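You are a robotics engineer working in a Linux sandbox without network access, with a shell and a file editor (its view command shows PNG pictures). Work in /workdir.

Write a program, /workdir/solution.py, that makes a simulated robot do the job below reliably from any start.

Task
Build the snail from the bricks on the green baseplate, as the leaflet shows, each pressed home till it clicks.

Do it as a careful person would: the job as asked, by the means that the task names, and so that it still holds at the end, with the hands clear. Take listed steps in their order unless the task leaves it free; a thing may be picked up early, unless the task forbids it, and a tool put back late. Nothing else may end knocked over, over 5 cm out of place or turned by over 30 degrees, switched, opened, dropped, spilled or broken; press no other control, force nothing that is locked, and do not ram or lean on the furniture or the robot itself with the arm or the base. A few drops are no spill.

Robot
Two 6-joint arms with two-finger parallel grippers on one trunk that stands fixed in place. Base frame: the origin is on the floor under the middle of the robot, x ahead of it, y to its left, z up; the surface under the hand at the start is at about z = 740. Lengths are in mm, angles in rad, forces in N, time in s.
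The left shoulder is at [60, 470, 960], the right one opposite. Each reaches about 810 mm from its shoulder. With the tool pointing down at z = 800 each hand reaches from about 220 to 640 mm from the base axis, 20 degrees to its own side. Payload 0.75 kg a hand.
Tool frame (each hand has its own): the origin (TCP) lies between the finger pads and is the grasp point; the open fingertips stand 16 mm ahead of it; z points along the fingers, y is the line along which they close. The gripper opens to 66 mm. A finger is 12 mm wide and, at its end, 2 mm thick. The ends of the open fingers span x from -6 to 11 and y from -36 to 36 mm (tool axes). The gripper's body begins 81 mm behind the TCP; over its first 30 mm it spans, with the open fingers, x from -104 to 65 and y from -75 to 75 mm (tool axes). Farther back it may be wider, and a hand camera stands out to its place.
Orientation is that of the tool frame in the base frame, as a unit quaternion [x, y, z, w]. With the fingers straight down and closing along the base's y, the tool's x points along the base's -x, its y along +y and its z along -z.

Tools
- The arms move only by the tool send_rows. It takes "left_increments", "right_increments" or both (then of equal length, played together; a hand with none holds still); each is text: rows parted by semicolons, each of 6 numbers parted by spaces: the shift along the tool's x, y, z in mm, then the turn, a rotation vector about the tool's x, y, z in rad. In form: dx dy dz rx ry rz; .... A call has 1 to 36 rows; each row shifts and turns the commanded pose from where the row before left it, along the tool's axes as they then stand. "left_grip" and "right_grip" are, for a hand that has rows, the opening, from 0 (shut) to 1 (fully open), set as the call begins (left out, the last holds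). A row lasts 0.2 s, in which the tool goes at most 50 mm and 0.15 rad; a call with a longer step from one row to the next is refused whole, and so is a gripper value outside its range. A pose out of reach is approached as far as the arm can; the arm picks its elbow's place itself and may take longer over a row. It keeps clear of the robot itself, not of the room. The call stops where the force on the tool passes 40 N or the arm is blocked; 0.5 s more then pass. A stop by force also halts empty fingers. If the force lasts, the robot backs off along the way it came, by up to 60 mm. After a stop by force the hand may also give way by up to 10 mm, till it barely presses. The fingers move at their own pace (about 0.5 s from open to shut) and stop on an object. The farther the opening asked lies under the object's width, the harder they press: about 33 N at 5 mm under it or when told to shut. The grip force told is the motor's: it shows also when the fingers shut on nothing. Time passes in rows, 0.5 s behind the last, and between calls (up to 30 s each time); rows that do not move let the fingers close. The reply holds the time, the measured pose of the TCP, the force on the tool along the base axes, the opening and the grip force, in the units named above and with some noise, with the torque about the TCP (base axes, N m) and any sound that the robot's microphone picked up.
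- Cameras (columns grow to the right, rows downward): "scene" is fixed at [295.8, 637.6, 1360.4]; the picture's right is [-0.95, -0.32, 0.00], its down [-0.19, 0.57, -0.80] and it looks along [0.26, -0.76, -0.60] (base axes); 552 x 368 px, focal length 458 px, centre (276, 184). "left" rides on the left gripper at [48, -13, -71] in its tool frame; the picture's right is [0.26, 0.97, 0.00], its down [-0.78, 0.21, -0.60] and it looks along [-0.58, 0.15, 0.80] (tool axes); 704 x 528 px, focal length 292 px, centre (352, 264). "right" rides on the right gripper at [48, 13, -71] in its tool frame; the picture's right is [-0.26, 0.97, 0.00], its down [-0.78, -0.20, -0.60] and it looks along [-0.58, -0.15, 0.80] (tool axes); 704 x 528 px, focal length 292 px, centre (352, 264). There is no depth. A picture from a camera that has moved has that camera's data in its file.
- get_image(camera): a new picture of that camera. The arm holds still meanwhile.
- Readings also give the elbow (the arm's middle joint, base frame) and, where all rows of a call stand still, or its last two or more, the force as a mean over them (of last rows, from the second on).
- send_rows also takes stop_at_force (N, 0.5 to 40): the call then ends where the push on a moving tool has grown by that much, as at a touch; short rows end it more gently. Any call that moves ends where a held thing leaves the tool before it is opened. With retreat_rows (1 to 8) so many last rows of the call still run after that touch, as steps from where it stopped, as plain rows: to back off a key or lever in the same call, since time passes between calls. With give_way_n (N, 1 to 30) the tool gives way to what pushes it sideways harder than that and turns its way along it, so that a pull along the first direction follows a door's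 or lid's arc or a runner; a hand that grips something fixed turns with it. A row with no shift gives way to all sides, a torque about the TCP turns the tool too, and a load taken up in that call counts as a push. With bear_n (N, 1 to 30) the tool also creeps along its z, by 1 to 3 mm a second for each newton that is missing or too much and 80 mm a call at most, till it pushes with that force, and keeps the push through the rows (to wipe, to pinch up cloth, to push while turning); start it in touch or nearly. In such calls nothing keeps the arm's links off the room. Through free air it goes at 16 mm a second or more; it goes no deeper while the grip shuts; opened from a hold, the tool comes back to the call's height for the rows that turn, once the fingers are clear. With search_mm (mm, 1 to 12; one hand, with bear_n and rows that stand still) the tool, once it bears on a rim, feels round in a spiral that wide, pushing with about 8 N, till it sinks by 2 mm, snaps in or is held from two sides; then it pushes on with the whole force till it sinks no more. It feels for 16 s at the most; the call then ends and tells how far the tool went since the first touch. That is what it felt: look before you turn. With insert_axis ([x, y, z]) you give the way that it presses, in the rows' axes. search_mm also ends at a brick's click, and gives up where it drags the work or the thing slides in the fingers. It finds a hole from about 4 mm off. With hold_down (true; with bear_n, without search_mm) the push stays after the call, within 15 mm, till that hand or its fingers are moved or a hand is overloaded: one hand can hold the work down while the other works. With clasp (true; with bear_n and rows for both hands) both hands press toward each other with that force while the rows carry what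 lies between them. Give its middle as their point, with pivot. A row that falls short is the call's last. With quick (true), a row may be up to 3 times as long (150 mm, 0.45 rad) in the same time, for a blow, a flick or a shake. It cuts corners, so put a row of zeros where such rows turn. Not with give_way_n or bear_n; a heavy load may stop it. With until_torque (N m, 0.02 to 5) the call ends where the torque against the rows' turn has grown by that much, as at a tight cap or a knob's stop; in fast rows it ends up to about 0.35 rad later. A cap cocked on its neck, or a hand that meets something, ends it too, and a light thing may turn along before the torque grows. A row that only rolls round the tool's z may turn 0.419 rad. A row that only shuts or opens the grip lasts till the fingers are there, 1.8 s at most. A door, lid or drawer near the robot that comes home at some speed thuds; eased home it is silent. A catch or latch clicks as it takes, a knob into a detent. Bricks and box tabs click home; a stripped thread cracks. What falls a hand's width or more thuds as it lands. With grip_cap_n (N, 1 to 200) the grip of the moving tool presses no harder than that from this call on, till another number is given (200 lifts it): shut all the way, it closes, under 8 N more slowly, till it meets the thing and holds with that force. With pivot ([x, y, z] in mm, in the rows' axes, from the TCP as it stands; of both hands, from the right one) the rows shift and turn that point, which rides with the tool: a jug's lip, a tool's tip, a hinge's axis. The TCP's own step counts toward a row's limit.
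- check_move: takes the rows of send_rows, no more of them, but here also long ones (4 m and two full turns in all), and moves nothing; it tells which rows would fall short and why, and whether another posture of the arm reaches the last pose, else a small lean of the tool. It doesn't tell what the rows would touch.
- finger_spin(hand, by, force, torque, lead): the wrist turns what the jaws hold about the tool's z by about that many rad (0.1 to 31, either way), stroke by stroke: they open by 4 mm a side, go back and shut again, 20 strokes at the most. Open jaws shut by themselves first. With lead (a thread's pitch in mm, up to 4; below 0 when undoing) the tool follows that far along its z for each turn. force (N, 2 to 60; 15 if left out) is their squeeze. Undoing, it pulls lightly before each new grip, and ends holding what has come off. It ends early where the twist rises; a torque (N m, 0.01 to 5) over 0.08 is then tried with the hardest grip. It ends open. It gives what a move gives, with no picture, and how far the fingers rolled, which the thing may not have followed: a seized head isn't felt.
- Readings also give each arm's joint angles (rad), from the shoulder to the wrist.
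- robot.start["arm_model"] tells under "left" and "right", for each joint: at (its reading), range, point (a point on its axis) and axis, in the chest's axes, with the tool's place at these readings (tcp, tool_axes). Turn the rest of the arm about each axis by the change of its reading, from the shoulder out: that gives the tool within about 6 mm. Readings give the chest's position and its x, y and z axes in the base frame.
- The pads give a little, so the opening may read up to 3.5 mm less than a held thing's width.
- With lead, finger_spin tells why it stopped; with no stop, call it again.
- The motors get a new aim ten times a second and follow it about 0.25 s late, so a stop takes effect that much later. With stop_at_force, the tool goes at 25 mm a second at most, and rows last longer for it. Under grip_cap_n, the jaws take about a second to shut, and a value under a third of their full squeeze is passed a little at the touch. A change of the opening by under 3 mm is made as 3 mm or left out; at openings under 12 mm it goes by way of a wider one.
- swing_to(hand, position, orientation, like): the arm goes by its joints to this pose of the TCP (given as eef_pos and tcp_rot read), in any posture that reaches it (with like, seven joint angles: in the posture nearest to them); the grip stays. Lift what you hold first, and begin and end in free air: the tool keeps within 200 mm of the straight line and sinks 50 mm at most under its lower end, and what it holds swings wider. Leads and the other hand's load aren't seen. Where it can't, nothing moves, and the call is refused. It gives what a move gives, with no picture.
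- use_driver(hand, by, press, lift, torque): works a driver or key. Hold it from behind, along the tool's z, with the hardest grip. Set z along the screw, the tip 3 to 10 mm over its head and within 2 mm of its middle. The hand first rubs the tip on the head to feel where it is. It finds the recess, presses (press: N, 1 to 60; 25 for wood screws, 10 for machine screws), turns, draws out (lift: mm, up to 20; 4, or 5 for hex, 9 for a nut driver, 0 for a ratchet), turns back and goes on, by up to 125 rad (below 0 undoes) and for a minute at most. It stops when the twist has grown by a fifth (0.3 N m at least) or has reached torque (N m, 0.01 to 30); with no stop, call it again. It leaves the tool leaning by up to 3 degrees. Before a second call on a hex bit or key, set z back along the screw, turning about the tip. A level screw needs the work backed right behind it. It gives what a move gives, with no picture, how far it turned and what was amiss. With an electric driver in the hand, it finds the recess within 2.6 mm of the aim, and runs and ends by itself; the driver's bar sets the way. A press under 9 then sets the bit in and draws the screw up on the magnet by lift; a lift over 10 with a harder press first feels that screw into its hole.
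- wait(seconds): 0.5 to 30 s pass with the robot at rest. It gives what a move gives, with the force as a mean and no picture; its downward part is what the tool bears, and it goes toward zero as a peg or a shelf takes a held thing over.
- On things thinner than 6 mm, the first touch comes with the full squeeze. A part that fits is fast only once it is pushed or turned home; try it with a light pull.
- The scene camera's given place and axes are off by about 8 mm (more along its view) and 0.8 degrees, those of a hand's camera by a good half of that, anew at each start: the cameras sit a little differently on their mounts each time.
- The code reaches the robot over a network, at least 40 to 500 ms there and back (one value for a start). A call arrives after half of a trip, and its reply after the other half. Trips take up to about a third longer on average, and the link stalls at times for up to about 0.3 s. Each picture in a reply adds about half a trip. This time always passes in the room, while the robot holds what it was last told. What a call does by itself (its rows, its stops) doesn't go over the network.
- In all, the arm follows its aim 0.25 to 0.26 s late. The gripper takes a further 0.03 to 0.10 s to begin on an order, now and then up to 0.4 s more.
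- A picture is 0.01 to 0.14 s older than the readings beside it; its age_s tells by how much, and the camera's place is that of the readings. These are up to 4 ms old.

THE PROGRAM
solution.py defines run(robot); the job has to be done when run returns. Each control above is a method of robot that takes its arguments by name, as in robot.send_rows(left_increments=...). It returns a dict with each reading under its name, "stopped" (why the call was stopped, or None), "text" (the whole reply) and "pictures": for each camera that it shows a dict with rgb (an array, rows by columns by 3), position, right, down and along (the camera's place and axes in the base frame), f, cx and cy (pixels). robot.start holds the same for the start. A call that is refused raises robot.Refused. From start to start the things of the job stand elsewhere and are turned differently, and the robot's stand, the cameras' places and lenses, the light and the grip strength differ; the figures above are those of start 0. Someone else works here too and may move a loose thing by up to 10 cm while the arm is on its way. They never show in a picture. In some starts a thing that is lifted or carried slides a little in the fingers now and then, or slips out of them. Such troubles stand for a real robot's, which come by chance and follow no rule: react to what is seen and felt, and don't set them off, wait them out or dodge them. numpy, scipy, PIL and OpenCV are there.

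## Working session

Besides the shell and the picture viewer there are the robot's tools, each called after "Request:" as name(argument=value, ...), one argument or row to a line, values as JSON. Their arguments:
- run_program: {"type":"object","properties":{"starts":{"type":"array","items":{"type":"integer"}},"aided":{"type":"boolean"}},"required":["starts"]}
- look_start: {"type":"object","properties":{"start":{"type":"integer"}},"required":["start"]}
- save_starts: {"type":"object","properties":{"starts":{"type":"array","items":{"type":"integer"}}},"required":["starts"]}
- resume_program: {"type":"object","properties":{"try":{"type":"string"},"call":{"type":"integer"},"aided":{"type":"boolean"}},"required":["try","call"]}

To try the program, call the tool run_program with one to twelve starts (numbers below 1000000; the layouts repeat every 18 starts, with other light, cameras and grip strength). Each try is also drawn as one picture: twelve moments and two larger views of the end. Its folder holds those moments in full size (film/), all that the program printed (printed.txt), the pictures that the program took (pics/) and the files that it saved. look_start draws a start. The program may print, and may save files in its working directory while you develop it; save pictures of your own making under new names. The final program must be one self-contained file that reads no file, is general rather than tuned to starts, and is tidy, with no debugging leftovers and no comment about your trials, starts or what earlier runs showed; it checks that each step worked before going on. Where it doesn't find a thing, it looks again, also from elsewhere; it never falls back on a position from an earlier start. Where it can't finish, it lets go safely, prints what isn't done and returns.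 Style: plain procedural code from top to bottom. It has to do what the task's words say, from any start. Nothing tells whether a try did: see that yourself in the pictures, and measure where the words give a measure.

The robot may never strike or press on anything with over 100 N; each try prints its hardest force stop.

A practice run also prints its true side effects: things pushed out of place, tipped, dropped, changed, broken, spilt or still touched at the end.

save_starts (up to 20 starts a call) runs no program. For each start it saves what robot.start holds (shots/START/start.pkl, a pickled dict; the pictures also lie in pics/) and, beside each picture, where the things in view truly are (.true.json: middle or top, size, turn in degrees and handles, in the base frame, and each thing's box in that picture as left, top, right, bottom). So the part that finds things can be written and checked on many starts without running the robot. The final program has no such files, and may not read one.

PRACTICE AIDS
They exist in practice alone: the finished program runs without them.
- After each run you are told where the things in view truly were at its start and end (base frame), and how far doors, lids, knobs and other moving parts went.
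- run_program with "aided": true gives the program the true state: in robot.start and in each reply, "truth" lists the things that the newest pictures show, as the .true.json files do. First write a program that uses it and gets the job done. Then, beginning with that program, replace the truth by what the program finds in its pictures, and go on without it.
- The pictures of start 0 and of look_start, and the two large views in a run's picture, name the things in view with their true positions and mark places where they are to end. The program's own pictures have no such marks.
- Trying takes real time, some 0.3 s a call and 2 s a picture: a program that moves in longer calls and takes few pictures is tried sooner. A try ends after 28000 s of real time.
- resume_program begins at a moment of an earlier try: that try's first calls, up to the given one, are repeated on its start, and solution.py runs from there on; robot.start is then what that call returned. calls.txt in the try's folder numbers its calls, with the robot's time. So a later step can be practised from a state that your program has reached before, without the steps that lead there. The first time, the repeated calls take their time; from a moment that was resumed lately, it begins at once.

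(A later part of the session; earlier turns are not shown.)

```bash
cd /workdir; wc -l p*.py; cat p4_job.py
```

```text
  321 p1_model.py
  415 p2_sight.py
  292 p3_arm.py
 1017 p4_job.py
   26 prep.py
 2071 total
# ---------------------------------------------------------------- what stands where

MAP_CORNER, MAP_CELL, MAP_SIZE = np.array([160.0, -720.0, TABLE]), 5.0, (130, 240)
# Ways to look along the table: how far ahead, how high and how much turned the hand is.
VANTAGES = [(450, 180, 0), (350, 170, -0.2), (540, 150, 0.4), (440, 130, -0.5)]


def built_parts():
    return [(SHAPES['base'], SAME)] + [(piece['shape'], piece['place']) for piece in world['built']]


def work():
    """Shape and pose of the baseplate and of what is built on it."""
    return [(shape, world['base'] @ place) for shape, place in built_parts()]


def obstacles(apart_from=None):
    """Shape and pose of all that stands on the table."""
    return work() + [(brick['shape'], brick['pose']) for brick in world['loose']
                     if brick is not apart_from]


def clearance(points, things):
    return min(distance_to(shape, pose, points).min() for shape, pose in things)


def map_value(name, points):
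    cells = np.round((points[:, :2] - MAP_CORNER[:2]) / MAP_CELL).astype(int)
    i, j = cells.clip(0, np.array(MAP_SIZE) - 1).T
    return world[name][j, i]


def map_table():
    """From the bare table seen so far: the room to its bounds, and the depth past its far ones."""
    covered = np.zeros(MAP_SIZE[::-1], np.uint8)
    for shape, pose in obstacles():
        cells = (apply(pose, shape['hull'])[:, :2] - MAP_CORNER[:2]) / MAP_CELL
        cv2.fillConvexPoly(covered, cv2.convexHull(cells.round().astype(np.int32)), 1)
    known = morph(world['bare'] | morph(covered, cv2.MORPH_DILATE, 5), cv2.MORPH_CLOSE, 3)
    table = largest_part(morph(morph(known, cv2.MORPH_CLOSE, 11), cv2.MORPH_OPEN, 5))
    open_air = np.maximum.accumulate(table[:, ::-1], axis=1)[:, ::-1]
    world['room'] = MAP_CELL * cv2.distanceTransform(np.uint8(table & known), cv2.DIST_L2, 3)
    world['beyond'] = MAP_CELL * cv2.distanceTransform(np.uint8(~open_air), cv2.DIST_L2, 3)
    note_map()


def overhang(points):
    """How far the points reach past the bare table, toward what may stand behind it."""
    return max(0, (map_value('beyond', points) - 0.2 * (points[:, 2] - TABLE)).max())


def could_be(brick):
    """Whether a loose brick can be where it seems: over the table, and not inside the work."""
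    spot = spot_of(brick)[None]
    if not brick['astray']:
        return clearance(spot, work()[:1]) > 4
    return map_value('room', spot)[0] > 0 and clearance(middle_of(brick)[None], work()) > 0


def bricks_in(view, surface):
    """The loose bricks in a picture; those of the fallen sorts may lie anyhow."""
    snail = np.zeros(view['mask'].shape, int)
    for piece, (shape, pose) in zip(world['built'], work()[1:]):
        snail[silhouette(view, shape, pose)] = 1 + COLOURS.index(piece['colour'])
    found, taken = [], np.zeros_like(view['mask'])
    for number, colour in enumerate(COLOURS, 1):
        kinds = {piece['shape']['kind'] for piece in world['fallen'] if piece['colour'] == colour}
        fallen = [SHAPES[kind] for kind in sorted(kinds)]
        ignored, margin = (snail == number, 7) if fallen else (snail > 0, 15)
        ignored = morph(ignored, cv2.MORPH_DILATE, margin)
        if colour == 'white' and fallen:
            surface = dict(surface, white=surface['white'] | surface['smooth'])
        for brick in find_bricks(view, surface, colour, ignored | taken, fallen, obstacles()):
            taken |= morph(silhouette(view, brick['shape'], brick['pose']), cv2.MORPH_DILATE, 7)
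            found.append(brick)
    return [brick for brick in found if could_be(brick)]


def scan(view):
    """Bring the list of loose bricks up to date with a picture. Returns those seen in it."""
    surface = surfaces(view)
    bare, seen = seen_from_above(view, surface['table'], MAP_CORNER, 1 / MAP_CELL, MAP_SIZE)
    j, i = np.mgrid[:MAP_SIZE[1], :MAP_SIZE[0]]
    eye = (view['pose'][:3, 3] - MAP_CORNER) / MAP_CELL
    world['bare'] |= seen & (bare > 0.5) & (np.hypot(i - eye[0], j - eye[1]) < 1.5 * eye[2])
    found, loose = bricks_in(view, surface), []
    for brick in world['loose']:
        area = silhouette(view, brick['shape'], brick['pose'])
        middle = brick['pose'][None, :3, 3]
        in_sight = pixels(view, middle)[1][0] and norm(middle - view['pose'][:3, 3]) < 350
        if not (in_sight and surface['table'][area & ~view['mask']].mean() > 0.8):
            loose.append(brick)
    for brick in found:
        rivals = [other for other in loose if same_spot(brick, other)]
        if all(brick['grade'] > 0.8 * other['grade'] for other in rivals):
            loose = [other for other in loose if not same_spot(brick, other)] + [brick]
    world['loose'] = loose
    note_scan(view, found)
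    return found


def middle_of(brick):
    return apply(brick['pose'], np.array([0, 0, brick['shape']['height'] / 2]))


def spot_of(brick):
    """The point of the table under a brick's middle."""
    return np.r_[middle_of(brick)[:2], TABLE]


def same_spot(brick, other):
    apart, widths = norm(spot_of(brick) - spot_of(other)), brick['shape']['b'] + other['shape']['b']
    if brick['astray'] or other['astray']:
        return same_sort(brick, other) and apart < 24
    return apart < (max(24, widths - 2) if brick['colour'] == other['colour'] else 0.7 * widths)


def same_sort(brick, other):
    return brick['colour'] == other['colour'] and brick['shape'] is other['shape']


def forget(brick):
    world['loose'] = [other for other in world['loose'] if other is not brick]


# ---------------------------------------------------------------- getting about

def travel(arm, goal, grip=None):
    """Go to a pose over whatever stands on the way."""
    start = tool(arm)
    line = np.linspace(start[:3, 3], goal[:3, 3], 20) * [1, 1, 0] + [0, 0, TABLE]
    top, leaning = TABLE + SHAPES['2x2']['top'], max(norm(pose[:2, 2]) for pose in (start, goal))
    for shape, pose in work() if world['base'] is not None else []:
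        if distance_to(shape, raised(pose, TABLE - pose[2, 3]), line).min() < 85 + 150 * leaning:
            top = max(top, pose[2, 3] + shape['top'])
    height = top + 42 + 40 * leaning
    way = [within_reach(arm, raised(pose, height - pose[2, 3]))
           for pose in (start, goal) if pose[2, 3] < height - 5]
    glide(arm, *way, goal, grip=grip)


def park(arm):
    if not arm['parked']:
        now = tool(arm)
        rest = pointing([330, 400 * arm['side'], 960], -arm['side'] * 0.5)
        glide(arm, within_reach(arm, raised(now, max(0, 890 - now[2, 3]))), rest)
        arm['parked'] = True


def call_on(name):
    """The arm of that name, with the other one out of its way."""
    park(world['left' if name == 'right' else 'right'])
    return world[name]


def overlook(arm, point, height, swing=0.0):
    """Look down on a point, with the camera facing outward but for the swing."""
    pose = pointing([point[0], point[1], TABLE + height], outward(arm, point) + swing)
    travel(arm, within_reach(arm, pose @ flat(height / 6, 0, 0)), grip=66)
    return look(arm)


def sight_baseplate(view, others=()):
    """Find the baseplate anywhere in a picture: its pose and information matrix, or None."""
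    parts, guesses = built_parts(), []
    pose = find_baseplate(view)
    if pose is not None:
        guesses = [(guess, 0.35) for guess in alike_poses(SHAPES['base'], pose)
                   if world['built'] or np.cos(yaw_of(guess) - world['heading']) >= 0]
    if world['base'] is not None:
        guesses.append((track(view, world['base'], parts, others)[0], 0.6))
    best, found = 0, None
    for guess, enough in guesses:
        pose, information = fit(view, guess, parts, others, slack=(50, 0.3))
        match, evidence = rate(view, pose, parts, others)
        if match > enough and evidence > best:
            best, found = evidence, (pose, information)
    if found:
        world['heading'] = yaw_of(found[0])
    return found


def calibrate_on_baseplate(arm, views):
    """Calibrate on these views and on more from round the baseplate. Returns the latter."""
    vantages = [(160, 0.6), (140, -0.6)]
    for _ in range(3):
        sightings, more = [], []

        def write_down(view):
            found = sight_baseplate(view)
            if found:
                sightings.append((view, inv(view['pose']) @ found[0], found[1]))
                world['base'] = flat(*found[0][:2, 3], TABLE, yaw_of(found[0]))

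        for view in views:
            write_down(view)
        if world['base'] is None:
            raise Setback('the baseplate is not seen')
        for height, swing in vantages:
            more.append(overlook(arm, world['base'][:3, 3], height, swing))
            write_down(more[-1])
        base = calibrate(arm, sightings) if len(sightings) > 2 else None
        if base is not None:
            world['base'] = base
            return more
        views, vantages = [], [(190, 0), (160, 0.8), (160, -0.8), (130, 0.3), (130, -0.3)]
    raise Setback('the camera could not be calibrated')


def sweep(arm, x, height, swing):
    """Pictures from along the arm's side of the table."""
    views = []
    for y in range(-470, 0, 90) if arm['side'] < 0 else range(400, 0, -90):
        lean = -0.15 if abs(y) > 100 else 0.05
        pose = pointing([x, y, TABLE + height], -arm['side'] * (1.31 + swing), lean)
        travel(arm, within_reach(arm, pose), grip=66)
        views.append(look(arm))
    return views


def survey(x, height, swing):
    """Look over the whole table with both hands; the first time, calibrate them too."""
    for brick in world['loose']:
        brick['grade'] = 0
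    for name in ('right', 'left'):
        arm = call_on(name)
        anchor(arm)
        views = sweep(arm, x, height, swing)
        if arm['mount'] is arm['given_mount']:
            arm['corners'] = finger_corners(views, arm['mount'])
            known = world['base']
            views += calibrate_on_baseplate(arm, views)
            if name == 'left' and norm(gap(world['base'], known)[:2]) < 32:
                relocate(arm, gap(world['base'], known)[:3] * [1, 1, 0])
                world['base'] = known
        for view in views:
            scan(placed_view(arm, view))
    map_table()
    note_loose()


def refind_baseplate(arm):
    """Look for the baseplate round where it last was."""
    for height, swing in ((150, 0), (200, 0.5), (200, -0.5), (240, 0)):
        view = overlook(arm, world['base'][:3, 3], height, swing)
        found = sight_baseplate(view)
        if found:
            world['base'] = found[0]
            scan(view)
            return
    raise Setback('the baseplate is not seen')


# ---------------------------------------------------------------- picking and putting

WIDEST = 56
# The hand's lean on taking a brick and on letting it go, to turn it onto another face.
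TURNING_LEANS = [(0.78, -0.72), (-0.72, 0.78), (0.78, -0.45), (-0.45, 0.78),
                 (0.62, -0.55), (-0.55, 0.62)]


def grasp_on(shape, yaw, lean=0.0, higher=0.0):
    """The tool's pose in a piece's axes, and the width between the fingers."""
    a, b, sin, cos = shape['a'], shape['b'], abs(np.sin(yaw)), abs(np.cos(yaw))
    slope = shape['kind'] == 'slope'
    tips = 0 if shape['height'] < BRICK or (slope and sin > cos) else 6 + higher
    tips = max(tips, 10 * (shape['kind'] == 'round'))
    middle = [-3 * slope * cos, 0, tips + 6 * (np.cos(lean) + np.sin(lean))]
    width = min(2 * (b * cos + a * sin), (2 * b + 13 * sin) / max(cos, 0.1))
    return pointing(middle, yaw, lean) @ flat(0, 0, 6 - TIP), width


def awkwardness(arm, pose, width, things):
    """A cost for having the open hand at a pose; infinite where it cannot be."""
    q = posture(arm, pose)
    if q is None or stretch(arm, raised(pose, 45)) > 596 or abs(q[SPIN]) > 2.9:
        return np.inf
    points = apply(pose, hand_points(width + 16))
    room = clearance(points, things)
    if room < 0.5:
        return np.inf
    return (8 * max(0, 7 - room) + 2 * overhang(points) + 3 * abs(q[SPIN]) + 10 * abs(q[ROLL])
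            + max(0, stretch(arm, pose) - 570) + 60 * norm(pose[:2, 2]))


def grasp_options(arm, brick, grasps):
    """The ways to take a brick, the easiest first: cost, its pose, the grasp and the width."""
    options, things = [], obstacles(apart_from=brick)
    for pose in alike_poses(brick['shape'], brick['pose']):
        for grasp, width, extra in grasps:
            cost = extra + awkwardness(arm, pose @ grasp, width, things)
            if cost < np.inf and width < WIDEST:
                options.append((cost, pose, grasp, width))
    return sorted(options, key=lambda option: option[0])


def hand_yaw(piece):
    """The hand faces the snail's head; for the round bricks, which stand abreast, across it."""
    across = np.pi / 2 if piece['shape']['kind'] == 'round' else 0
    return across - yaw_of(piece['place'])


def building_grasp(brick, piece):
    """The way for the right hand to take a brick for that piece's place; else None."""
    grasp, width = grasp_on(piece['shape'], hand_yaw(piece))
    options = grasp_options(world['right'], brick, [(grasp, width, 0)])
    return options[0] if options and options[0][0] < 70 else None


def holds(arm):
    held = arm['held']
    return held is not None and held['narrowest'] < arm['width'] < held['widest']


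def close_on(arm, brick, pose, grasp, width):
    """Go down round a brick and shut the hand on it."""
    goal, shape = pose @ grasp, brick['shape']
    for leeway in (2.5, 3.5, 5):
        glide(arm, raised(goal, 24), step=10, grip=width + 18)
        glide(arm, raised(goal, 6), step=5)
        sink(arm, goal[2, 3] - (2 if shape['height'] < BRICK else 0))
        miss = gap(tool(arm), goal)
        if norm(miss[:2]) < leeway and miss[2] > -3.5:
            break
        note('regrasp', miss[:3], arm['lag'] * 1000)
        glide(arm, raised(goal, 24), step=10)
        anchor(arm)
    else:
        raise Setback('the fingers did not get round the brick')
    set_grip(arm, 0)
    place = inv(tool(arm)) @ pose
    place[1, 3] = 0
    arm['held'] = dict(colour=brick['colour'], shape=shape, place=place, higher=0,
                       lying=resting(shape['hull'], pose[:3, :3]),
                       narrowest=min(width, 2 * shape['b']) - 7, widest=width + 3)
    note('grasp miss', miss[:3], 'width', arm['width'])
    if not holds(arm):
        raise Setback('the brick is not well in the hand')


def let_go(arm):
    arm['held'] = None
    ease_off(arm)
    set_grip(arm, arm['width'] + 13)


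def find_again(view, brick):
    """The brick as a picture from close by shows it near its last place; else None."""
    forget(brick)
    there = [seen for seen in scan(view) if norm(spot_of(seen) - spot_of(brick)) < 25
             and (seen['colour'] == brick['colour'] or not brick['astray'])]
    if there:
        return next((seen for seen in there if same_sort(seen, brick)), None)
< truncated lines 360-658 >
...tart, end)
        for brick in in_the_way(way):
            spots = free_spots(brick['shape'], obstacles(apart_from=brick) + way)
            handy = (reach_of('right', spots) < 575) & (reach_of('left', spots) > 700)
            if shift_brick(brick, spots[handy]) or shift_brick(brick, spots):
                break
        else:
            drag_baseplate(start, end)
    raise Setback('the baseplate could not be brought within reach')


# ---------------------------------------------------------------- building

def see_held(arm, view):
    """Measure how the brick sits in the fingers; it has slid only if that is clearly seen."""
    held, hand = arm['held'], tool(arm)
    if not holds(arm):
        raise Setback('the brick slipped out')
    parts, last = [(held['shape'], SAME)], held.get('seen', held['place'])
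    slides = grid(span(10, 1), [0], span(8, 1), span(0.36, 0.04), axis=1)
    slid = seek(view, hand, [(held['shape'], last)], slides, sigma=2.0)[0] @ last
    kept = fit(view, hand @ last, parts, slack=(1.5, 0.008))[0]
    slid = fit(view, slid, parts, slack=(2, 0.03), widths=(4, 2.5, 1.5, 1, 0.8))[0]
    better = rate(view, slid, parts)[0] - rate(view, kept, parts)[0]
    middle = apply(slid, np.array([[0, 0, held['shape']['height'] / 2]]))
    has_slid = better > (0.08 if 'seen' in held else 0.02) and clearance(middle, obstacles()) > 0
    pose = slid if has_slid else kept
    if has_slid or 'seen' not in held:
        held['seen'] = inv(hand) @ pose
    ray = pose[:3, 3] - view['pose'][:3, 3]
    pose = flat(*(ray / ray[2] * held['higher'])) @ pose
    held['place'] = inv(hand) @ pose
    note_slid(has_slid)
    return pose


def see_work(view, others):
    """Measure where the baseplate and what is built on it now are."""
    pose, match = track(view, world['base'], built_parts(), others)
    if match < 0.5:
        found = sight_baseplate(view, others)
        if found is None:
            raise Setback('the baseplate is not where it was')
        pose = found[0]
    world['base'] = pose


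def misfit(piece, pose):
    """How far the piece's studs are off their places sideways, and how high it stands."""
    place = world['base'] @ piece['place']
    if piece['shape']['kind'] == 'round':
        x, y, z = apply(inv(place), pose[:3, 3])
        return np.hypot(x, y), z
    shape = piece['shape']
    feet = grid([8 - shape['a'], shape['a'] - 8], [-8, 8])[:, :3, 3]
    off = apply(inv(place) @ pose, feet) - feet
    return norm(off[:, :2], axis=1).max(), off[:, 2].mean()


def stands_near_place(piece, pose):
    misfits = [misfit(piece, alike) for alike in alike_poses(piece['shape'], pose)]
    return any(sideways < 5 and height < 7 for sideways, height in misfits)


def check_hand_and_work(arm, piece):
    view = look(arm)
    pose = see_held(arm, view)
    see_work(view, [(piece['shape'], pose)])
    note_work(arm, view, piece, pose)
    return misfit(piece, pose)


def on_its_studs(sideways, height):
    """Whether a piece has sunk from the tops of the studs onto their rims."""
    return sideways < np.interp(height, [3.0, 3.8, 4.6, 4.7], [2.0, 1.0, 0.6, 0])


def hand_for(arm, piece, height, back=0.0):
    """The tool's pose that has the held brick at a height over its place, off its neighbour."""
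    before = world['built'][-1]['place'] if world['built'] else SAME
    away = piece['place'][:3, 3] - before[:3, 3]
    away *= back / norm(away) if abs(away[2]) < 1 else 0
    return world['base'] @ flat(*away[:2], height) @ piece['place'] @ inv(arm['held']['place'])


def come_down(arm, piece):
    """Bring the held brick to where a short swing of the shoulder will land it on its studs."""
    q = posture(arm, hand_for(arm, piece, STUD_HEIGHT, 0.5))
    if q is None:
        raise Setback('the baseplate has been moved out of reach')
    glide(arm, hand_for(arm, piece, 26, 4), step=10)
    landing, jacobian = forward(arm, q + arm['error'])
    rise = 5 * jacobian[:, SHOULDER] / jacobian[2, SHOULDER]
    glide(arm, frame(turn(rise[3:]) @ landing[:3, :3], landing[:3, 3] + rise[:3]), step=4)


def lift_off(arm, piece, height):
    """Lift the held piece off the studs bit by bit. Returns False if the work lifts with it."""
    level = (world['base'] @ piece['place'])[2, 3]
    for rise in (3, 3.5, 4.5, 5, 5.5, 6):
        swing_shoulder(arm, rise)
        if check_hand_and_work(arm, piece)[1] > max(5, height + 1):
            return True
        lifted = (world['base'] @ piece['place'])[2, 3] - level
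        if lifted > 2:
            note('sticks', lifted)
            swing_shoulder(arm, -lifted, force=4)
            return False
    raise Setback('the brick does not lift')


def seat(arm, piece):
    """Set the held piece on its studs, trying till it sinks onto their rims, and let go.

    A round brick shows too little to judge its distance by: each touch on the stud corrects
    that, and only a click or its sticking tells that it is on.
    """
    single, touching = piece['shape']['kind'] == 'round', False
    world.update(clicked=False, on_place=piece)
    sideways, height = check_hand_and_work(arm, piece)
    for tries_left in range(24, -1, -1):
        if (touching or height < 5) and not lift_off(arm, piece, height):
            break
        if not tries_left:
            raise Setback('the brick did not go onto its studs')
        if single and touching and sideways < 3:
            arm['held']['higher'] += 0.7 * np.clip(STUD_HEIGHT - height, -3, 3)
            check_hand_and_work(arm, piece)
        goal = hand_for(arm, piece, STUD_HEIGHT)
        height, miss = landing_miss(arm, goal)
        touching = 0.8 < height < 9 and norm(miss[:2]) < 3.5 and norm(miss[3:]) < 0.027
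        if touching:
            nudge(arm, goal, piece['shape']['radius'])
            swing_shoulder(arm, -landing_miss(arm, goal)[0], force=6)
        else:
            note('again', height, miss[:2], np.degrees(miss[3:]))
            come_down(arm, piece)
        sideways, height = check_hand_and_work(arm, piece)
        if single and touching and sideways < 1.5:
            push_till_click(arm, (3, 6))
            note('pushed', _D.get('force'), world['clicked'])
        if world['clicked'] or (not single and on_its_studs(sideways, height)):
            break
    if single:
        push_till_click(arm, (3, 6, 9, 12))
    let_go(arm)


def pressing_pose(piece):
    """The fingertips on the middle of those of a piece's studs that have studs under them."""
    shape = piece['shape']
    under = np.vstack([apply(place, part['studs']) for part, place in built_parts()])
    feet = apply(piece['place'], shape['studs'] * [1, 1, 0])
    borne = norm(feet[:, None] - under, axis=2).min(1) < 1
    middle = shape['studs'][borne].mean(0) + [4 * (shape['kind'] == 'slope'), 0, STUD_HEIGHT + TIP]
    return world['base'] @ piece['place'] @ pointing(middle, hand_yaw(piece))


def inspect(arm, piece):
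    """The pose of a piece that was left on its place, as seen from just over it."""
    glide(arm, raised(pressing_pose(piece), 30), step=10)
    view, parts = look(arm), [(piece['shape'], SAME)]
    see_work(view, [(piece['shape'], world['base'] @ piece['place'])])
    others = work()
    near = grid(span(7, 1), span(7, 1), [0, 2, 4], span(0.16, 0.04))
    pose = seek(view, world['base'] @ piece['place'], parts, near, others)[0]
    pose = fit(view, pose, parts, others, slack=(2, 0.008))[0]
    note_work(arm, view, piece, pose, others)
    sideways, height = misfit(piece, pose)
    if rate(view, pose, parts, others)[0] < 0.42 + 0.03 * min(sideways, 7) or height < -2.4:
        world['on_place'] = None
        raise Setback('the brick is not on its place')
    return pose


def push_till_click(arm, forces):
    """Push down harder and harder till there is a click or the hand gives way; then ease off."""
    resting, floor = arm['aim'].copy(), tool(arm)[2, 3] - 9
    for force in forces:
        if world['clicked'] or tool(arm)[2, 3] < floor:
            break
        note_force(force)
        if not bear(arm, resting, force):
            return
    bear(arm, resting, 0)


def press(arm, piece):
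    """Press a piece home with the fingertips."""
    top, studs = pressing_pose(piece), len(piece['shape']['studs'])
    glide(arm, raised(top, 20), step=10, grip=14 if studs > 1 else 0)
    glide(arm, raised(top, 6), step=4)
    swing_shoulder(arm, top[2, 3] - tool(arm)[2, 3] + 1, force=3)
    push_till_click(arm, range(min(6 + 2 * studs, 18), 44 + 2 * studs if studs > 1 else 28, 4))
    note('pressed', _D.get('force'), world['clicked'], gap(top, tool(arm))[:3])
    swing_shoulder(arm, 6)
    set_grip(arm, 50)


def see_home(arm, piece):
    """Press a piece that stands on its place till it is home; seat it anew if it stands askew."""
    presses = 0
    for _ in range(12):
        pose = inspect(arm, piece)
        sideways, height = misfit(piece, pose)
        if sideways < 3 and (height < 4.5 if world['clicked'] else height < 2 and presses > 1):
            world['on_place'] = None
            return
        square = sideways < 1.4 and height < (3.8 if presses else 5.5)
        if presses < 4 and (square or sideways < 2.5 and height < 3):
            press(arm, piece)
            presses += 1
        else:
            close_on(arm, piece, pose, *grasp_on(piece['shape'], hand_yaw(piece)))
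            seat(arm, piece)
            presses = 0
    raise Setback('the brick is not home')


def fix(arm, piece):
    """Fit the held brick in its place."""
    travel(arm, hand_for(arm, piece, 45))
    world.update(clicked=False, on_place=piece)
    anchor(arm)
    check_hand_and_work(arm, piece)
    come_down(arm, piece)
    seat(arm, piece)
    see_home(arm, piece)


def to_do():
    return [piece for piece in PIECES if not any(piece is done for done in world['built'])]


def missing():
    """The pieces still to be built in of whose sort too few are known on the table."""
    return [piece for piece in to_do() if sum(same_sort(piece, brick) for brick in world['loose'])
            < sum(same_sort(piece, other) for other in to_do())]


def empty_hand(arm):
    """Put down on the table what the hand holds, unless that already stands on its place."""
    if holds(arm):
        held = dict(arm['held'], pose=tool(arm) @ arm['held']['place'])
        if not (world['on_place'] and stands_near_place(world['on_place'], held['pose'])):
            world['on_place'] = None
            target = put_option(arm, held, held['lying'] @ inv(held['place']), arm['width'],
                                free_spots(held['shape'], obstacles()), lambda foot: True)
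            if target:
                return put(arm, target[1] @ held['lying'])
    let_go(arm)


def recover():
    """After a setback: empty the hands and look about, also for bricks that may have fallen."""
    if 'room' in world:
        world['fallen'] += missing()
        for arm in (world['right'], world['left']):
            if not arm['parked']:
                empty_hand(arm)
                scan(overlook(arm, tool(arm)[:3, 3], 130))
        refind_baseplate(call_on('right'))


def work_on(piece, vantages):
    """Do the next step that a piece needs. Returns True once it is home."""
    arm = world['right']
    if world['on_place']:
        travel(call_on('right'), raised(pressing_pose(piece), 30), grip=50)
        anchor(arm)
        see_home(arm, piece)
        return True
    if vantages and missing() or 'room' not in world:
        survey(*vantages.pop(0))
        return False
    for brick in world['loose']:
        if brick['astray']:
            if not could_be(brick):
                forget(brick)
            elif same_sort(brick, piece) and stands_near_place(piece, brick['pose']):
                forget(brick)
                world.update(clicked=False, on_place=piece)
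            else:
                set_right(brick)
            return False
    ready_baseplate()
    bricks = sorted((brick for brick in world['loose'] if same_sort(brick, piece)),
                    key=lambda brick: reach_of('right', spot_of(brick)))
    if not bricks:
        raise Setback('no such brick is seen')
    for brick in bricks:
        option = building_grasp(brick, piece)
        if option:
            if not pick(call_on('right'), brick, option):
                return False
            fix(arm, piece)
            return True
    bring_in(bricks[0], piece)
    return False


def add_piece(piece):
    """Find a brick for the piece and build it in. Returns whether that was done."""
    vantages, troubled, setbacks = list(VANTAGES), False, 0
    world['fallen'] = [brick for brick in world['loose'] if brick['astray']]
    for _ in range(40):
        try:
            if troubled:
                recover()
                troubled = False
            if work_on(piece, vantages):
                return True
        except (Setback, world['robot'].Refused) as setback:
            note('SETBACK', setback)
            troubled, setbacks = True, setbacks + 1
            vantages = vantages or VANTAGES[setbacks % len(VANTAGES):][:1]
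            if setbacks > 12:
                break
    return False


def lies_on(piece, other):
    """Whether a piece sits on studs of the other."""
    feet = apply(piece['place'], piece['shape']['studs'] * [1, 1, 0])
    return norm(feet[:, None] - apply(other['place'], other['shape']['studs']), axis=2).min() < 1


def go_over_snail():
    """Something may have come off: press each uppermost piece home again, or put it back."""
    for piece in list(world['built']):
        if not any(lies_on(other, piece) for other in world['built']):
            world.update(built=[other for other in world['built'] if other is not piece],
                         on_place=piece, clicked=False)
            if add_piece(piece):
                world['built'].append(piece)


def withdraw(arm):
    """Empty the hand and take it away from the work, in a few tries if need be."""
    for _ in range(4):
        try:
            if not arm['parked']:
                empty_hand(arm)
            return park(arm)
        except (Setback, world['robot'].Refused) as setback:
            print('The %s hand is not yet clear: %s' % (arm['name'], setback))


def run(robot):
    world.clear()
    world.update(robot=robot, base=None, heading=0.0, loose=[], fallen=[], built=[], on_place=None,
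                 clicks=0, bare=np.zeros(MAP_SIZE[::-1], bool))
    for name in ('left', 'right'):
        world[name] = make_arm(robot.start, name)
    for piece in PIECES:
        note('=== PIECE', len(world['built']), piece['colour'], piece['shape']['kind'])
        if not add_piece(piece):
            break
        world['built'].append(piece)
        if world['clicks'] < len(world['built']):
            go_over_snail()
        world['clicks'] = len(world['built'])
    for name in ('right', 'left'):
        withdraw(world[name])
    for piece in to_do():
        print('Not built in:', piece['colour'], piece['shape']['kind'])
```

```bash
cd /workdir; sed -n 352,665p p4_job.py
```

```text
    if there:
        return next((seen for seen in there if same_sort(seen, brick)), None)
    shape = brick['shape']
    lying = resting(shape['hull'], brick['pose'][:3, :3]) if brick['astray'] else SAME
    foot = np.r_[spot_of(brick)[:2], brick['floor']]
    pose = best_pose(view, shape, lying, foot, (18, 18)) @ lying
    note('by edges', rate(view, pose, [(shape, SAME)])[0])
    seen = dict(brick, pose=pose if brick['astray'] else levelled(pose))
    if rate(view, pose, [(shape, SAME)])[0] < 0.68 or not could_be(seen):
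        return None
    world['loose'].append(seen)
    return seen


def pick(arm, brick, option):
    """Make sure of a brick from close by and lift it. Returns False if another grasp is due."""
    cost, expected, grasp, width = option
    travel(arm, raised(expected @ grasp, 45), grip=66)
    anchor(arm)
    seen = find_again(look(arm), brick)
    if seen is None:
        raise Setback('the brick is not where it was')
    change = min((gap(expected, pose) for pose in alike_poses(seen['shape'], seen['pose'])),
                 key=lambda change: norm(change[3:]))
    spin = 0 if seen['shape']['kind'] == 'round' and not seen['astray'] else change[5]
    pose = frame(turn([0, 0, spin]) @ expected[:3, :3], expected[:3, 3] + change[:3])
    note('pick', arm['name'], seen['colour'], seen['shape']['kind'], pose[:3, 3], 'off', change, 'lean', norm(grasp[:2, 2]), 'cost', cost, 'ASTRAY' * bool(seen['astray']))
    if seen['astray'] != brick['astray'] or norm(change[3:5]) > 0.3:
        return False
    if (norm(change[:3]) + 30 * abs(spin) > 1.5
            and awkwardness(arm, pose @ grasp, width, obstacles(seen)) > cost + 40):
        return False
    forget(seen)
    close_on(arm, seen, pose, grasp, width)
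    glide(arm, within_reach(arm, raised(tool(arm), 42)), step=12)
    if not holds(arm):
        raise Setback('the brick slipped out')
    return True


def put(arm, pose):
    """Set the held brick down on the table and leave it."""
    held = arm['held']
    goal = pose @ inv(held['place'])
    travel(arm, raised(goal, 40))
    if not holds(arm):
        raise Setback('the brick slipped out')
    world['loose'].append(dict(colour=held['colour'], shape=held['shape'], pose=pose, grade=0,
                               astray=pose[2, 2] < 0.9, floor=TABLE))
    glide(arm, raised(goal, 8), step=5)
    sink(arm, goal[2, 3] - 1.5)
    let_go(arm)
    glide(arm, within_reach(arm, raised(goal, 45)), step=12)


def free_spots(shape, things):
    """Points of the table with room for a brick and the fingers."""
    spots = grid(np.arange(240, 680, 12), np.arange(-560, 400, 12), [TABLE])[:, :3, 3]
    spots = spots[map_value('room', spots) > shape['radius'] + 14]
    for other, pose in things:
        spots = spots[distance_to(other, pose, spots) > shape['radius'] + 20]
    return spots


def put_option(arm, brick, grasp, width, spots, suits):
    """The easiest spot that suits and the brick's pose there, with a cost; else None."""
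    things, best = obstacles(apart_from=brick), None
    shoulder = arm['point'][SHOULDER]
    reach = norm(spots[:, :2] - shoulder[:2], axis=1) - arm['hand_length'] * norm(grasp[:2, 2])
    spots = spots[(reach > 280) & (reach < 585)]
    spots = spots[np.argsort(norm(spots - brick['pose'][:3, 3], axis=1))]
    for spot in np.r_[spots[:16], spots[16::max(1, len(spots) // 24)]]:
        cost = 0.05 * norm(spot - brick['pose'][:3, 3])
        for swing in (0, 0.6, -0.6, 1.5, -1.5):
            pose = flat(*spot, outward(arm, spot) + swing - yaw_of(grasp) + np.pi)
            total = cost + awkwardness(arm, pose @ grasp, width, things)
            if total < (best[0] if best else np.inf) and suits(pose):
                best = total, pose
    return best


def ways_to_take(brick):
    """The easiest grasp for each hand and lean: arm, option and the hand's pose on letting go."""
    shape, ways = brick['shape'], []
    sides = np.arange(0, 2 * np.pi / shape['alike'] - 0.01, np.pi / 2)
    manners = [(0, 0, 0), (0, 6, 25), (0.3, 0, 25), (-0.3, 0, 25), (0.6, 0, 50), (-0.6, 0, 50)]
    if shape['kind'] == 'round':
        manners = manners[:2]
    for lean in (0, 0.15, 0.3, 0.45, 0.6, 0.7):
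        grasps = [(*grasp_on(shape, side + askew, lean, higher),
                   extra + 40 * (shape['kind'] == 'slope') * abs(np.sin(side)))
                  for side in sides for askew, higher, extra in manners]
        ways += [(arm, option, option[2]) for arm in (world['right'], world['left'])
                 for option in grasp_options(arm, brick, grasps)[:1]]
    return ways


def ways_to_take_fallen(brick, things, leans, askews=(0,)):
    """As ways_to_take, for a brick that lies anyhow; leans pairs those on taking and on letting go.

    Ways that turn the brick are given only if they bring it nearer to upright.
    """
    shape, pose, ways = brick['shape'], brick['pose'], []
    hull = apply(pose, shape['hull'])
    middle = apply(pose, np.array([0, 0, 5 if shape['kind'] == 'slope' else shape['height'] / 2]))
    sides = [(np.arctan2(y, x) + side, abs(z)) for x, y, z in pose[:3, :3].T if abs(z) < 0.72
             for side in (-np.pi / 2, np.pi / 2)]
    too_long = abs(pose[2, 1]) > 0.7 and 2 * shape['a'] > WIDEST
    for (side, slant), askew, (lean, release_lean) in itertools.product(sides, askews, leans):
        if lean != release_lean and slant > 0.45:
            continue
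        lowest = max(brick['floor'], hull[:, 2].min()) + 2 + 6 * (np.cos(lean) + abs(np.sin(lean)))
        pads = [*middle[:2], max(middle[2], lowest)]
        hand = pointing(pads, side + askew, lean) @ flat(0, 0, 6 - TIP)
        width = 2 * np.abs((hull - middle) @ hand[:3, 1]).max()
        release = pointing([0, 0, 0], 0, release_lean)
        after = release @ inv(hand) @ pose
        bottom = np.r_[apply(after, shape['hull']), apply(release, hand_points(width))][:, 2].min()
        release = flat(*-spot_of(dict(brick, pose=after))[:2], 1 - bottom) @ release
        righted = after[2, 2] > (-0.5 if pose[2, 2] < -0.85 else 0.5)
        if width < WIDEST and (lean == release_lean or too_long or righted):
            for arm in (world['right'], world['left']):
                cost = awkwardness(arm, hand, width, things) + 80 * abs(askew) + 200 * slant ** 2
                cost += 200 * (1.5 - abs(lean - release_lean)) * (lean != release_lean)
                if cost < np.inf:
                    ways.append((arm, (cost, pose, inv(pose) @ hand, width), release))
    return ways


def shift_brick(brick, spots, suits=lambda pose: True, ways=None):
    """Carry a brick to one of the spots with either hand. Returns False if there is no way."""
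    if ways is None and brick['astray']:
        leans = [(lean, lean) for lean in (0, 0.3, -0.3, 0.6, -0.6, 0.78, -0.72)]
        ways = ways_to_take_fallen(brick, obstacles(apart_from=brick), leans, span(0.5, 0.25))
    elif ways is None:
        ways = ways_to_take(brick)
    plans = []
    for arm, option, release in sorted(ways, key=lambda way: way[1][0])[:16]:
        if all(option[0] < plan[0] for plan in plans):
            lying = release @ inv(option[2])
            target = put_option(arm, brick, release, option[3], spots,
                                lambda foot: suits(foot @ lying))
            if target:
                plans.append((option[0] + target[0], arm['name'], option, target[1] @ lying))
    if not plans:
        return False
    _, name, option, pose = min(plans, key=lambda plan: plan[0])
    arm = call_on(name)
    note('shift', name, brick['colour'], brick['shape']['kind'], brick['pose'][:3, 3], 'to', pose[:3, 3], 'up', brick['pose'][2, 2], pose[2, 2])
    if pick(arm, brick, option):
        put(arm, pose)
        if brick['astray']:
            scan(overlook(arm, pose[:3, 3], 110))
    return True


def reach_of(name, points):
    return norm(points[..., :2] - world[name]['point'][SHOULDER][:2], axis=-1)


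def make_room(brick, within):
    """Carry off a brick's nearest neighbour that can be taken. Returns False if none can."""
    point = spot_of(brick)
    for other in sorted(world['loose'], key=lambda other: norm(spot_of(other) - point)):
        if other is not brick and norm(spot_of(other) - point) < within:
            spots = free_spots(other['shape'], obstacles(apart_from=other))
            away = (norm(spots - point, axis=1) > 110) & (reach_of('left', spots) > 730)
            if shift_brick(other, spots[away]):
                return True
    return False


def set_right(brick):
    """Do one step toward having a fallen brick upright on the table."""
    things = obstacles(apart_from=brick)
    spots = free_spots(brick['shape'], things)

    def can_be_turned(pose):
        return ways_to_take_fallen(dict(brick, pose=pose, floor=TABLE), things, TURNING_LEANS[:2])

    if brick['pose'][2, 2] < 0.8 and (
            shift_brick(brick, spots, ways=ways_to_take_fallen(brick, things, TURNING_LEANS))
            or shift_brick(brick, spots, can_be_turned)):
        return
    if not (shift_brick(brick, spots[norm(spots - spot_of(brick), axis=1) > 70])
            or make_room(brick, 90)):
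        forget(brick)
        raise Setback('a fallen brick cannot be reached')


def bring_in(brick, piece):
    """Do one step toward having a brick where the right hand can build with it."""
    things, point = obstacles(apart_from=brick), brick['pose'][:3, 3]
    grasp, width = grasp_on(brick['shape'], hand_yaw(piece))

    def suits(pose):
        return any(awkwardness(world['right'], alike @ grasp, width, things) < 35
                   for alike in alike_poses(brick['shape'], pose))

    spots = free_spots(brick['shape'], things)
    reach = reach_of('right', spots)
    if not (shift_brick(brick, spots[reach < 575], suits)
            or shift_brick(brick, spots[reach < min(660, reach_of('right', point) - 40)])
            or make_room(brick, np.inf)):
        raise Setback('the brick cannot be reached')


# ---------------------------------------------------------------- the baseplate's place

def easy_to_build_on(base):
    """Whether the right hand reaches all places well, and faces roughly along the snail."""
    reach = reach_of('right', apply(base, np.array([[-80, 0, 0], [64, 0, 0]])))
    askew = wrapped(yaw_of(base) - outward(world['right'], base[:3, 3]))
    margin = 1 if world['built'] else 0
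    return (reach.min() > 320 - 40 * margin and reach.max() < 565 + 15 * margin
            and abs(askew) < 0.9 + 0.35 * margin)


def swept(start, end):
    """The baseplate at poses along its way."""
    return [(SHAPES['base'], flat(*(start[:3, 3] + way[:3]), yaw_of(start) + way[5]))
            for way in np.linspace(np.zeros(6), gap(start, end), 9)]


def in_the_way(things):
    return [brick for brick in world['loose']
            if clearance(spot_of(brick)[None], things) < brick['shape']['radius'] + 9]


def building_place():
    """Where to draw the baseplate to: near, over few bricks, and clear of the hand-over."""
    arm, options = world['right'], []
    handover = free_spots(SHAPES['2x4'], [])
    handover = handover[(reach_of('right', handover) < 575) & (reach_of('left', handover) < 660)]
    reaches, angles = (410, 440, 470), np.arange(0, 1.1, 0.07)
    for reach, angle, askew in itertools.product(reaches, angles, span(0.6, 0.2)):
        middle = arm['point'][SHOULDER][:2] + reach * np.array([np.cos(angle), np.sin(angle)])
        place = flat(*middle, TABLE, angle + askew)
        start = min(alike_poses(SHAPES['base'], world['base'])[:1 if world['built'] else 2],
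                    key=lambda pose: abs(gap(pose, place)[5]))
        way, change = swept(start, place), gap(start, place)
        room = min(map_value('room', apply(pose, shape['hull'])).min() for shape, pose in way[4:])
        blocked = (distance_to(SHAPES['base'], place, handover) < 56).sum() / max(1, len(handover))
        cost = (50 * len(in_the_way(way)) + 0.3 * norm(change[:2]) + 30 * abs(change[5])
                + 40 * abs(askew) + 20 * max(0, 18 - room) + 250 * blocked ** 2)
        options.append((cost, start, place))
    return min(options, key=lambda option: option[0])[1:]


def baseplate_grip(arm, start, end):
    """The tool's pose in the baseplate's axes for holding four studs in a line."""
    things, options = obstacles()[1:], []
    holds_at = [(x, 0, yaw) for x in np.arange(-88, 89, PITCH) for yaw in (0, np.pi)]
    holds_at += [(x, 8, yaw) for x in span(48, PITCH) for yaw in (np.pi / 2, -np.pi / 2)]
    for x, y, yaw in holds_at:
        for lean in (0, 0.15, 0.3, 0.45, 0.6):
            grip = pointing([x, y, THIN], yaw, lean) @ flat(-4 if lean else 0, 0, -TIP - 4 * lean)
            cost = awkwardness(arm, start @ grip, 44, things) + 0.4 * abs(x)
            if cost < np.inf:
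                options.append((cost, grip))
    for _, grip in sorted(options, key=lambda option: option[0]):
        if all(posture(arm, raised(pose @ grip, height)) is not None
               for _, pose in swept(start, end) for height in (-4, 40)):
            return grip
    raise Setback('the baseplate is out of reach')


def drag_baseplate(start, end):
    """Take the baseplate by its studs and draw it along the table."""
    arm = call_on('right')
    grip = baseplate_grip(arm, start, end)
    note('drag plate', start[:2, 3], np.degrees(yaw_of(start)), 'to', end[:2, 3], np.degrees(yaw_of(end)), 'lean', norm(grip[:2, 2]))
    travel(arm, within_reach(arm, raised(start @ grip, 70)), grip=66)
    anchor(arm)
    world.update(base=start, heading=yaw_of(start))
    see_work(look(arm), ())
    if norm(gap(start, world['base'])[:2]) > 12:
        return
    way = [pose @ grip for _, pose in swept(world['base'], end)]
    glide(arm, raised(way[0], 24), step=10, grip=60)
    glide(arm, raised(way[0], 10), step=5)
    glide(arm, raised(way[0], -4), step=4, touching=True)
    set_grip(arm, 48)
    note('drag grip', arm['width'], gap(way[0], tool(arm))[:3])
    glide(arm, *(raised(pose, -3) for pose in way[1:]), step=12, touching=True)
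    set_grip(arm, 60)
    swing_shoulder(arm, 5)
    glide(arm, raised(way[-1], 40), step=10)
    world.update(base=end, heading=yaw_of(end))
    refind_baseplate(arm)


def ready_baseplate():
    """Clear a way for the baseplate and draw it along till it is easy to build on."""
    for _ in range(25):
        for pose in alike_poses(SHAPES['base'], world['base'])[:1 if world['built'] else 2]:
            if easy_to_build_on(pose):
                world.update(base=pose, heading=yaw_of(pose))
                return
        start, end = building_place()
        way = swept(start, end)
        for brick in in_the_way(way):
            spots = free_spots(brick['shape'], obstacles(apart_from=brick) + way)
            handy = (reach_of('right', spots) < 575) & (reach_of('left', spots) > 700)
            if shift_brick(brick, spots[handy]) or shift_brick(brick, spots):
                break
        else:
            drag_baseplate(start, end)
    raise Setback('the baseplate could not be brought within reach')


# ---------------------------------------------------------------- building

def see_held(arm, view):
```

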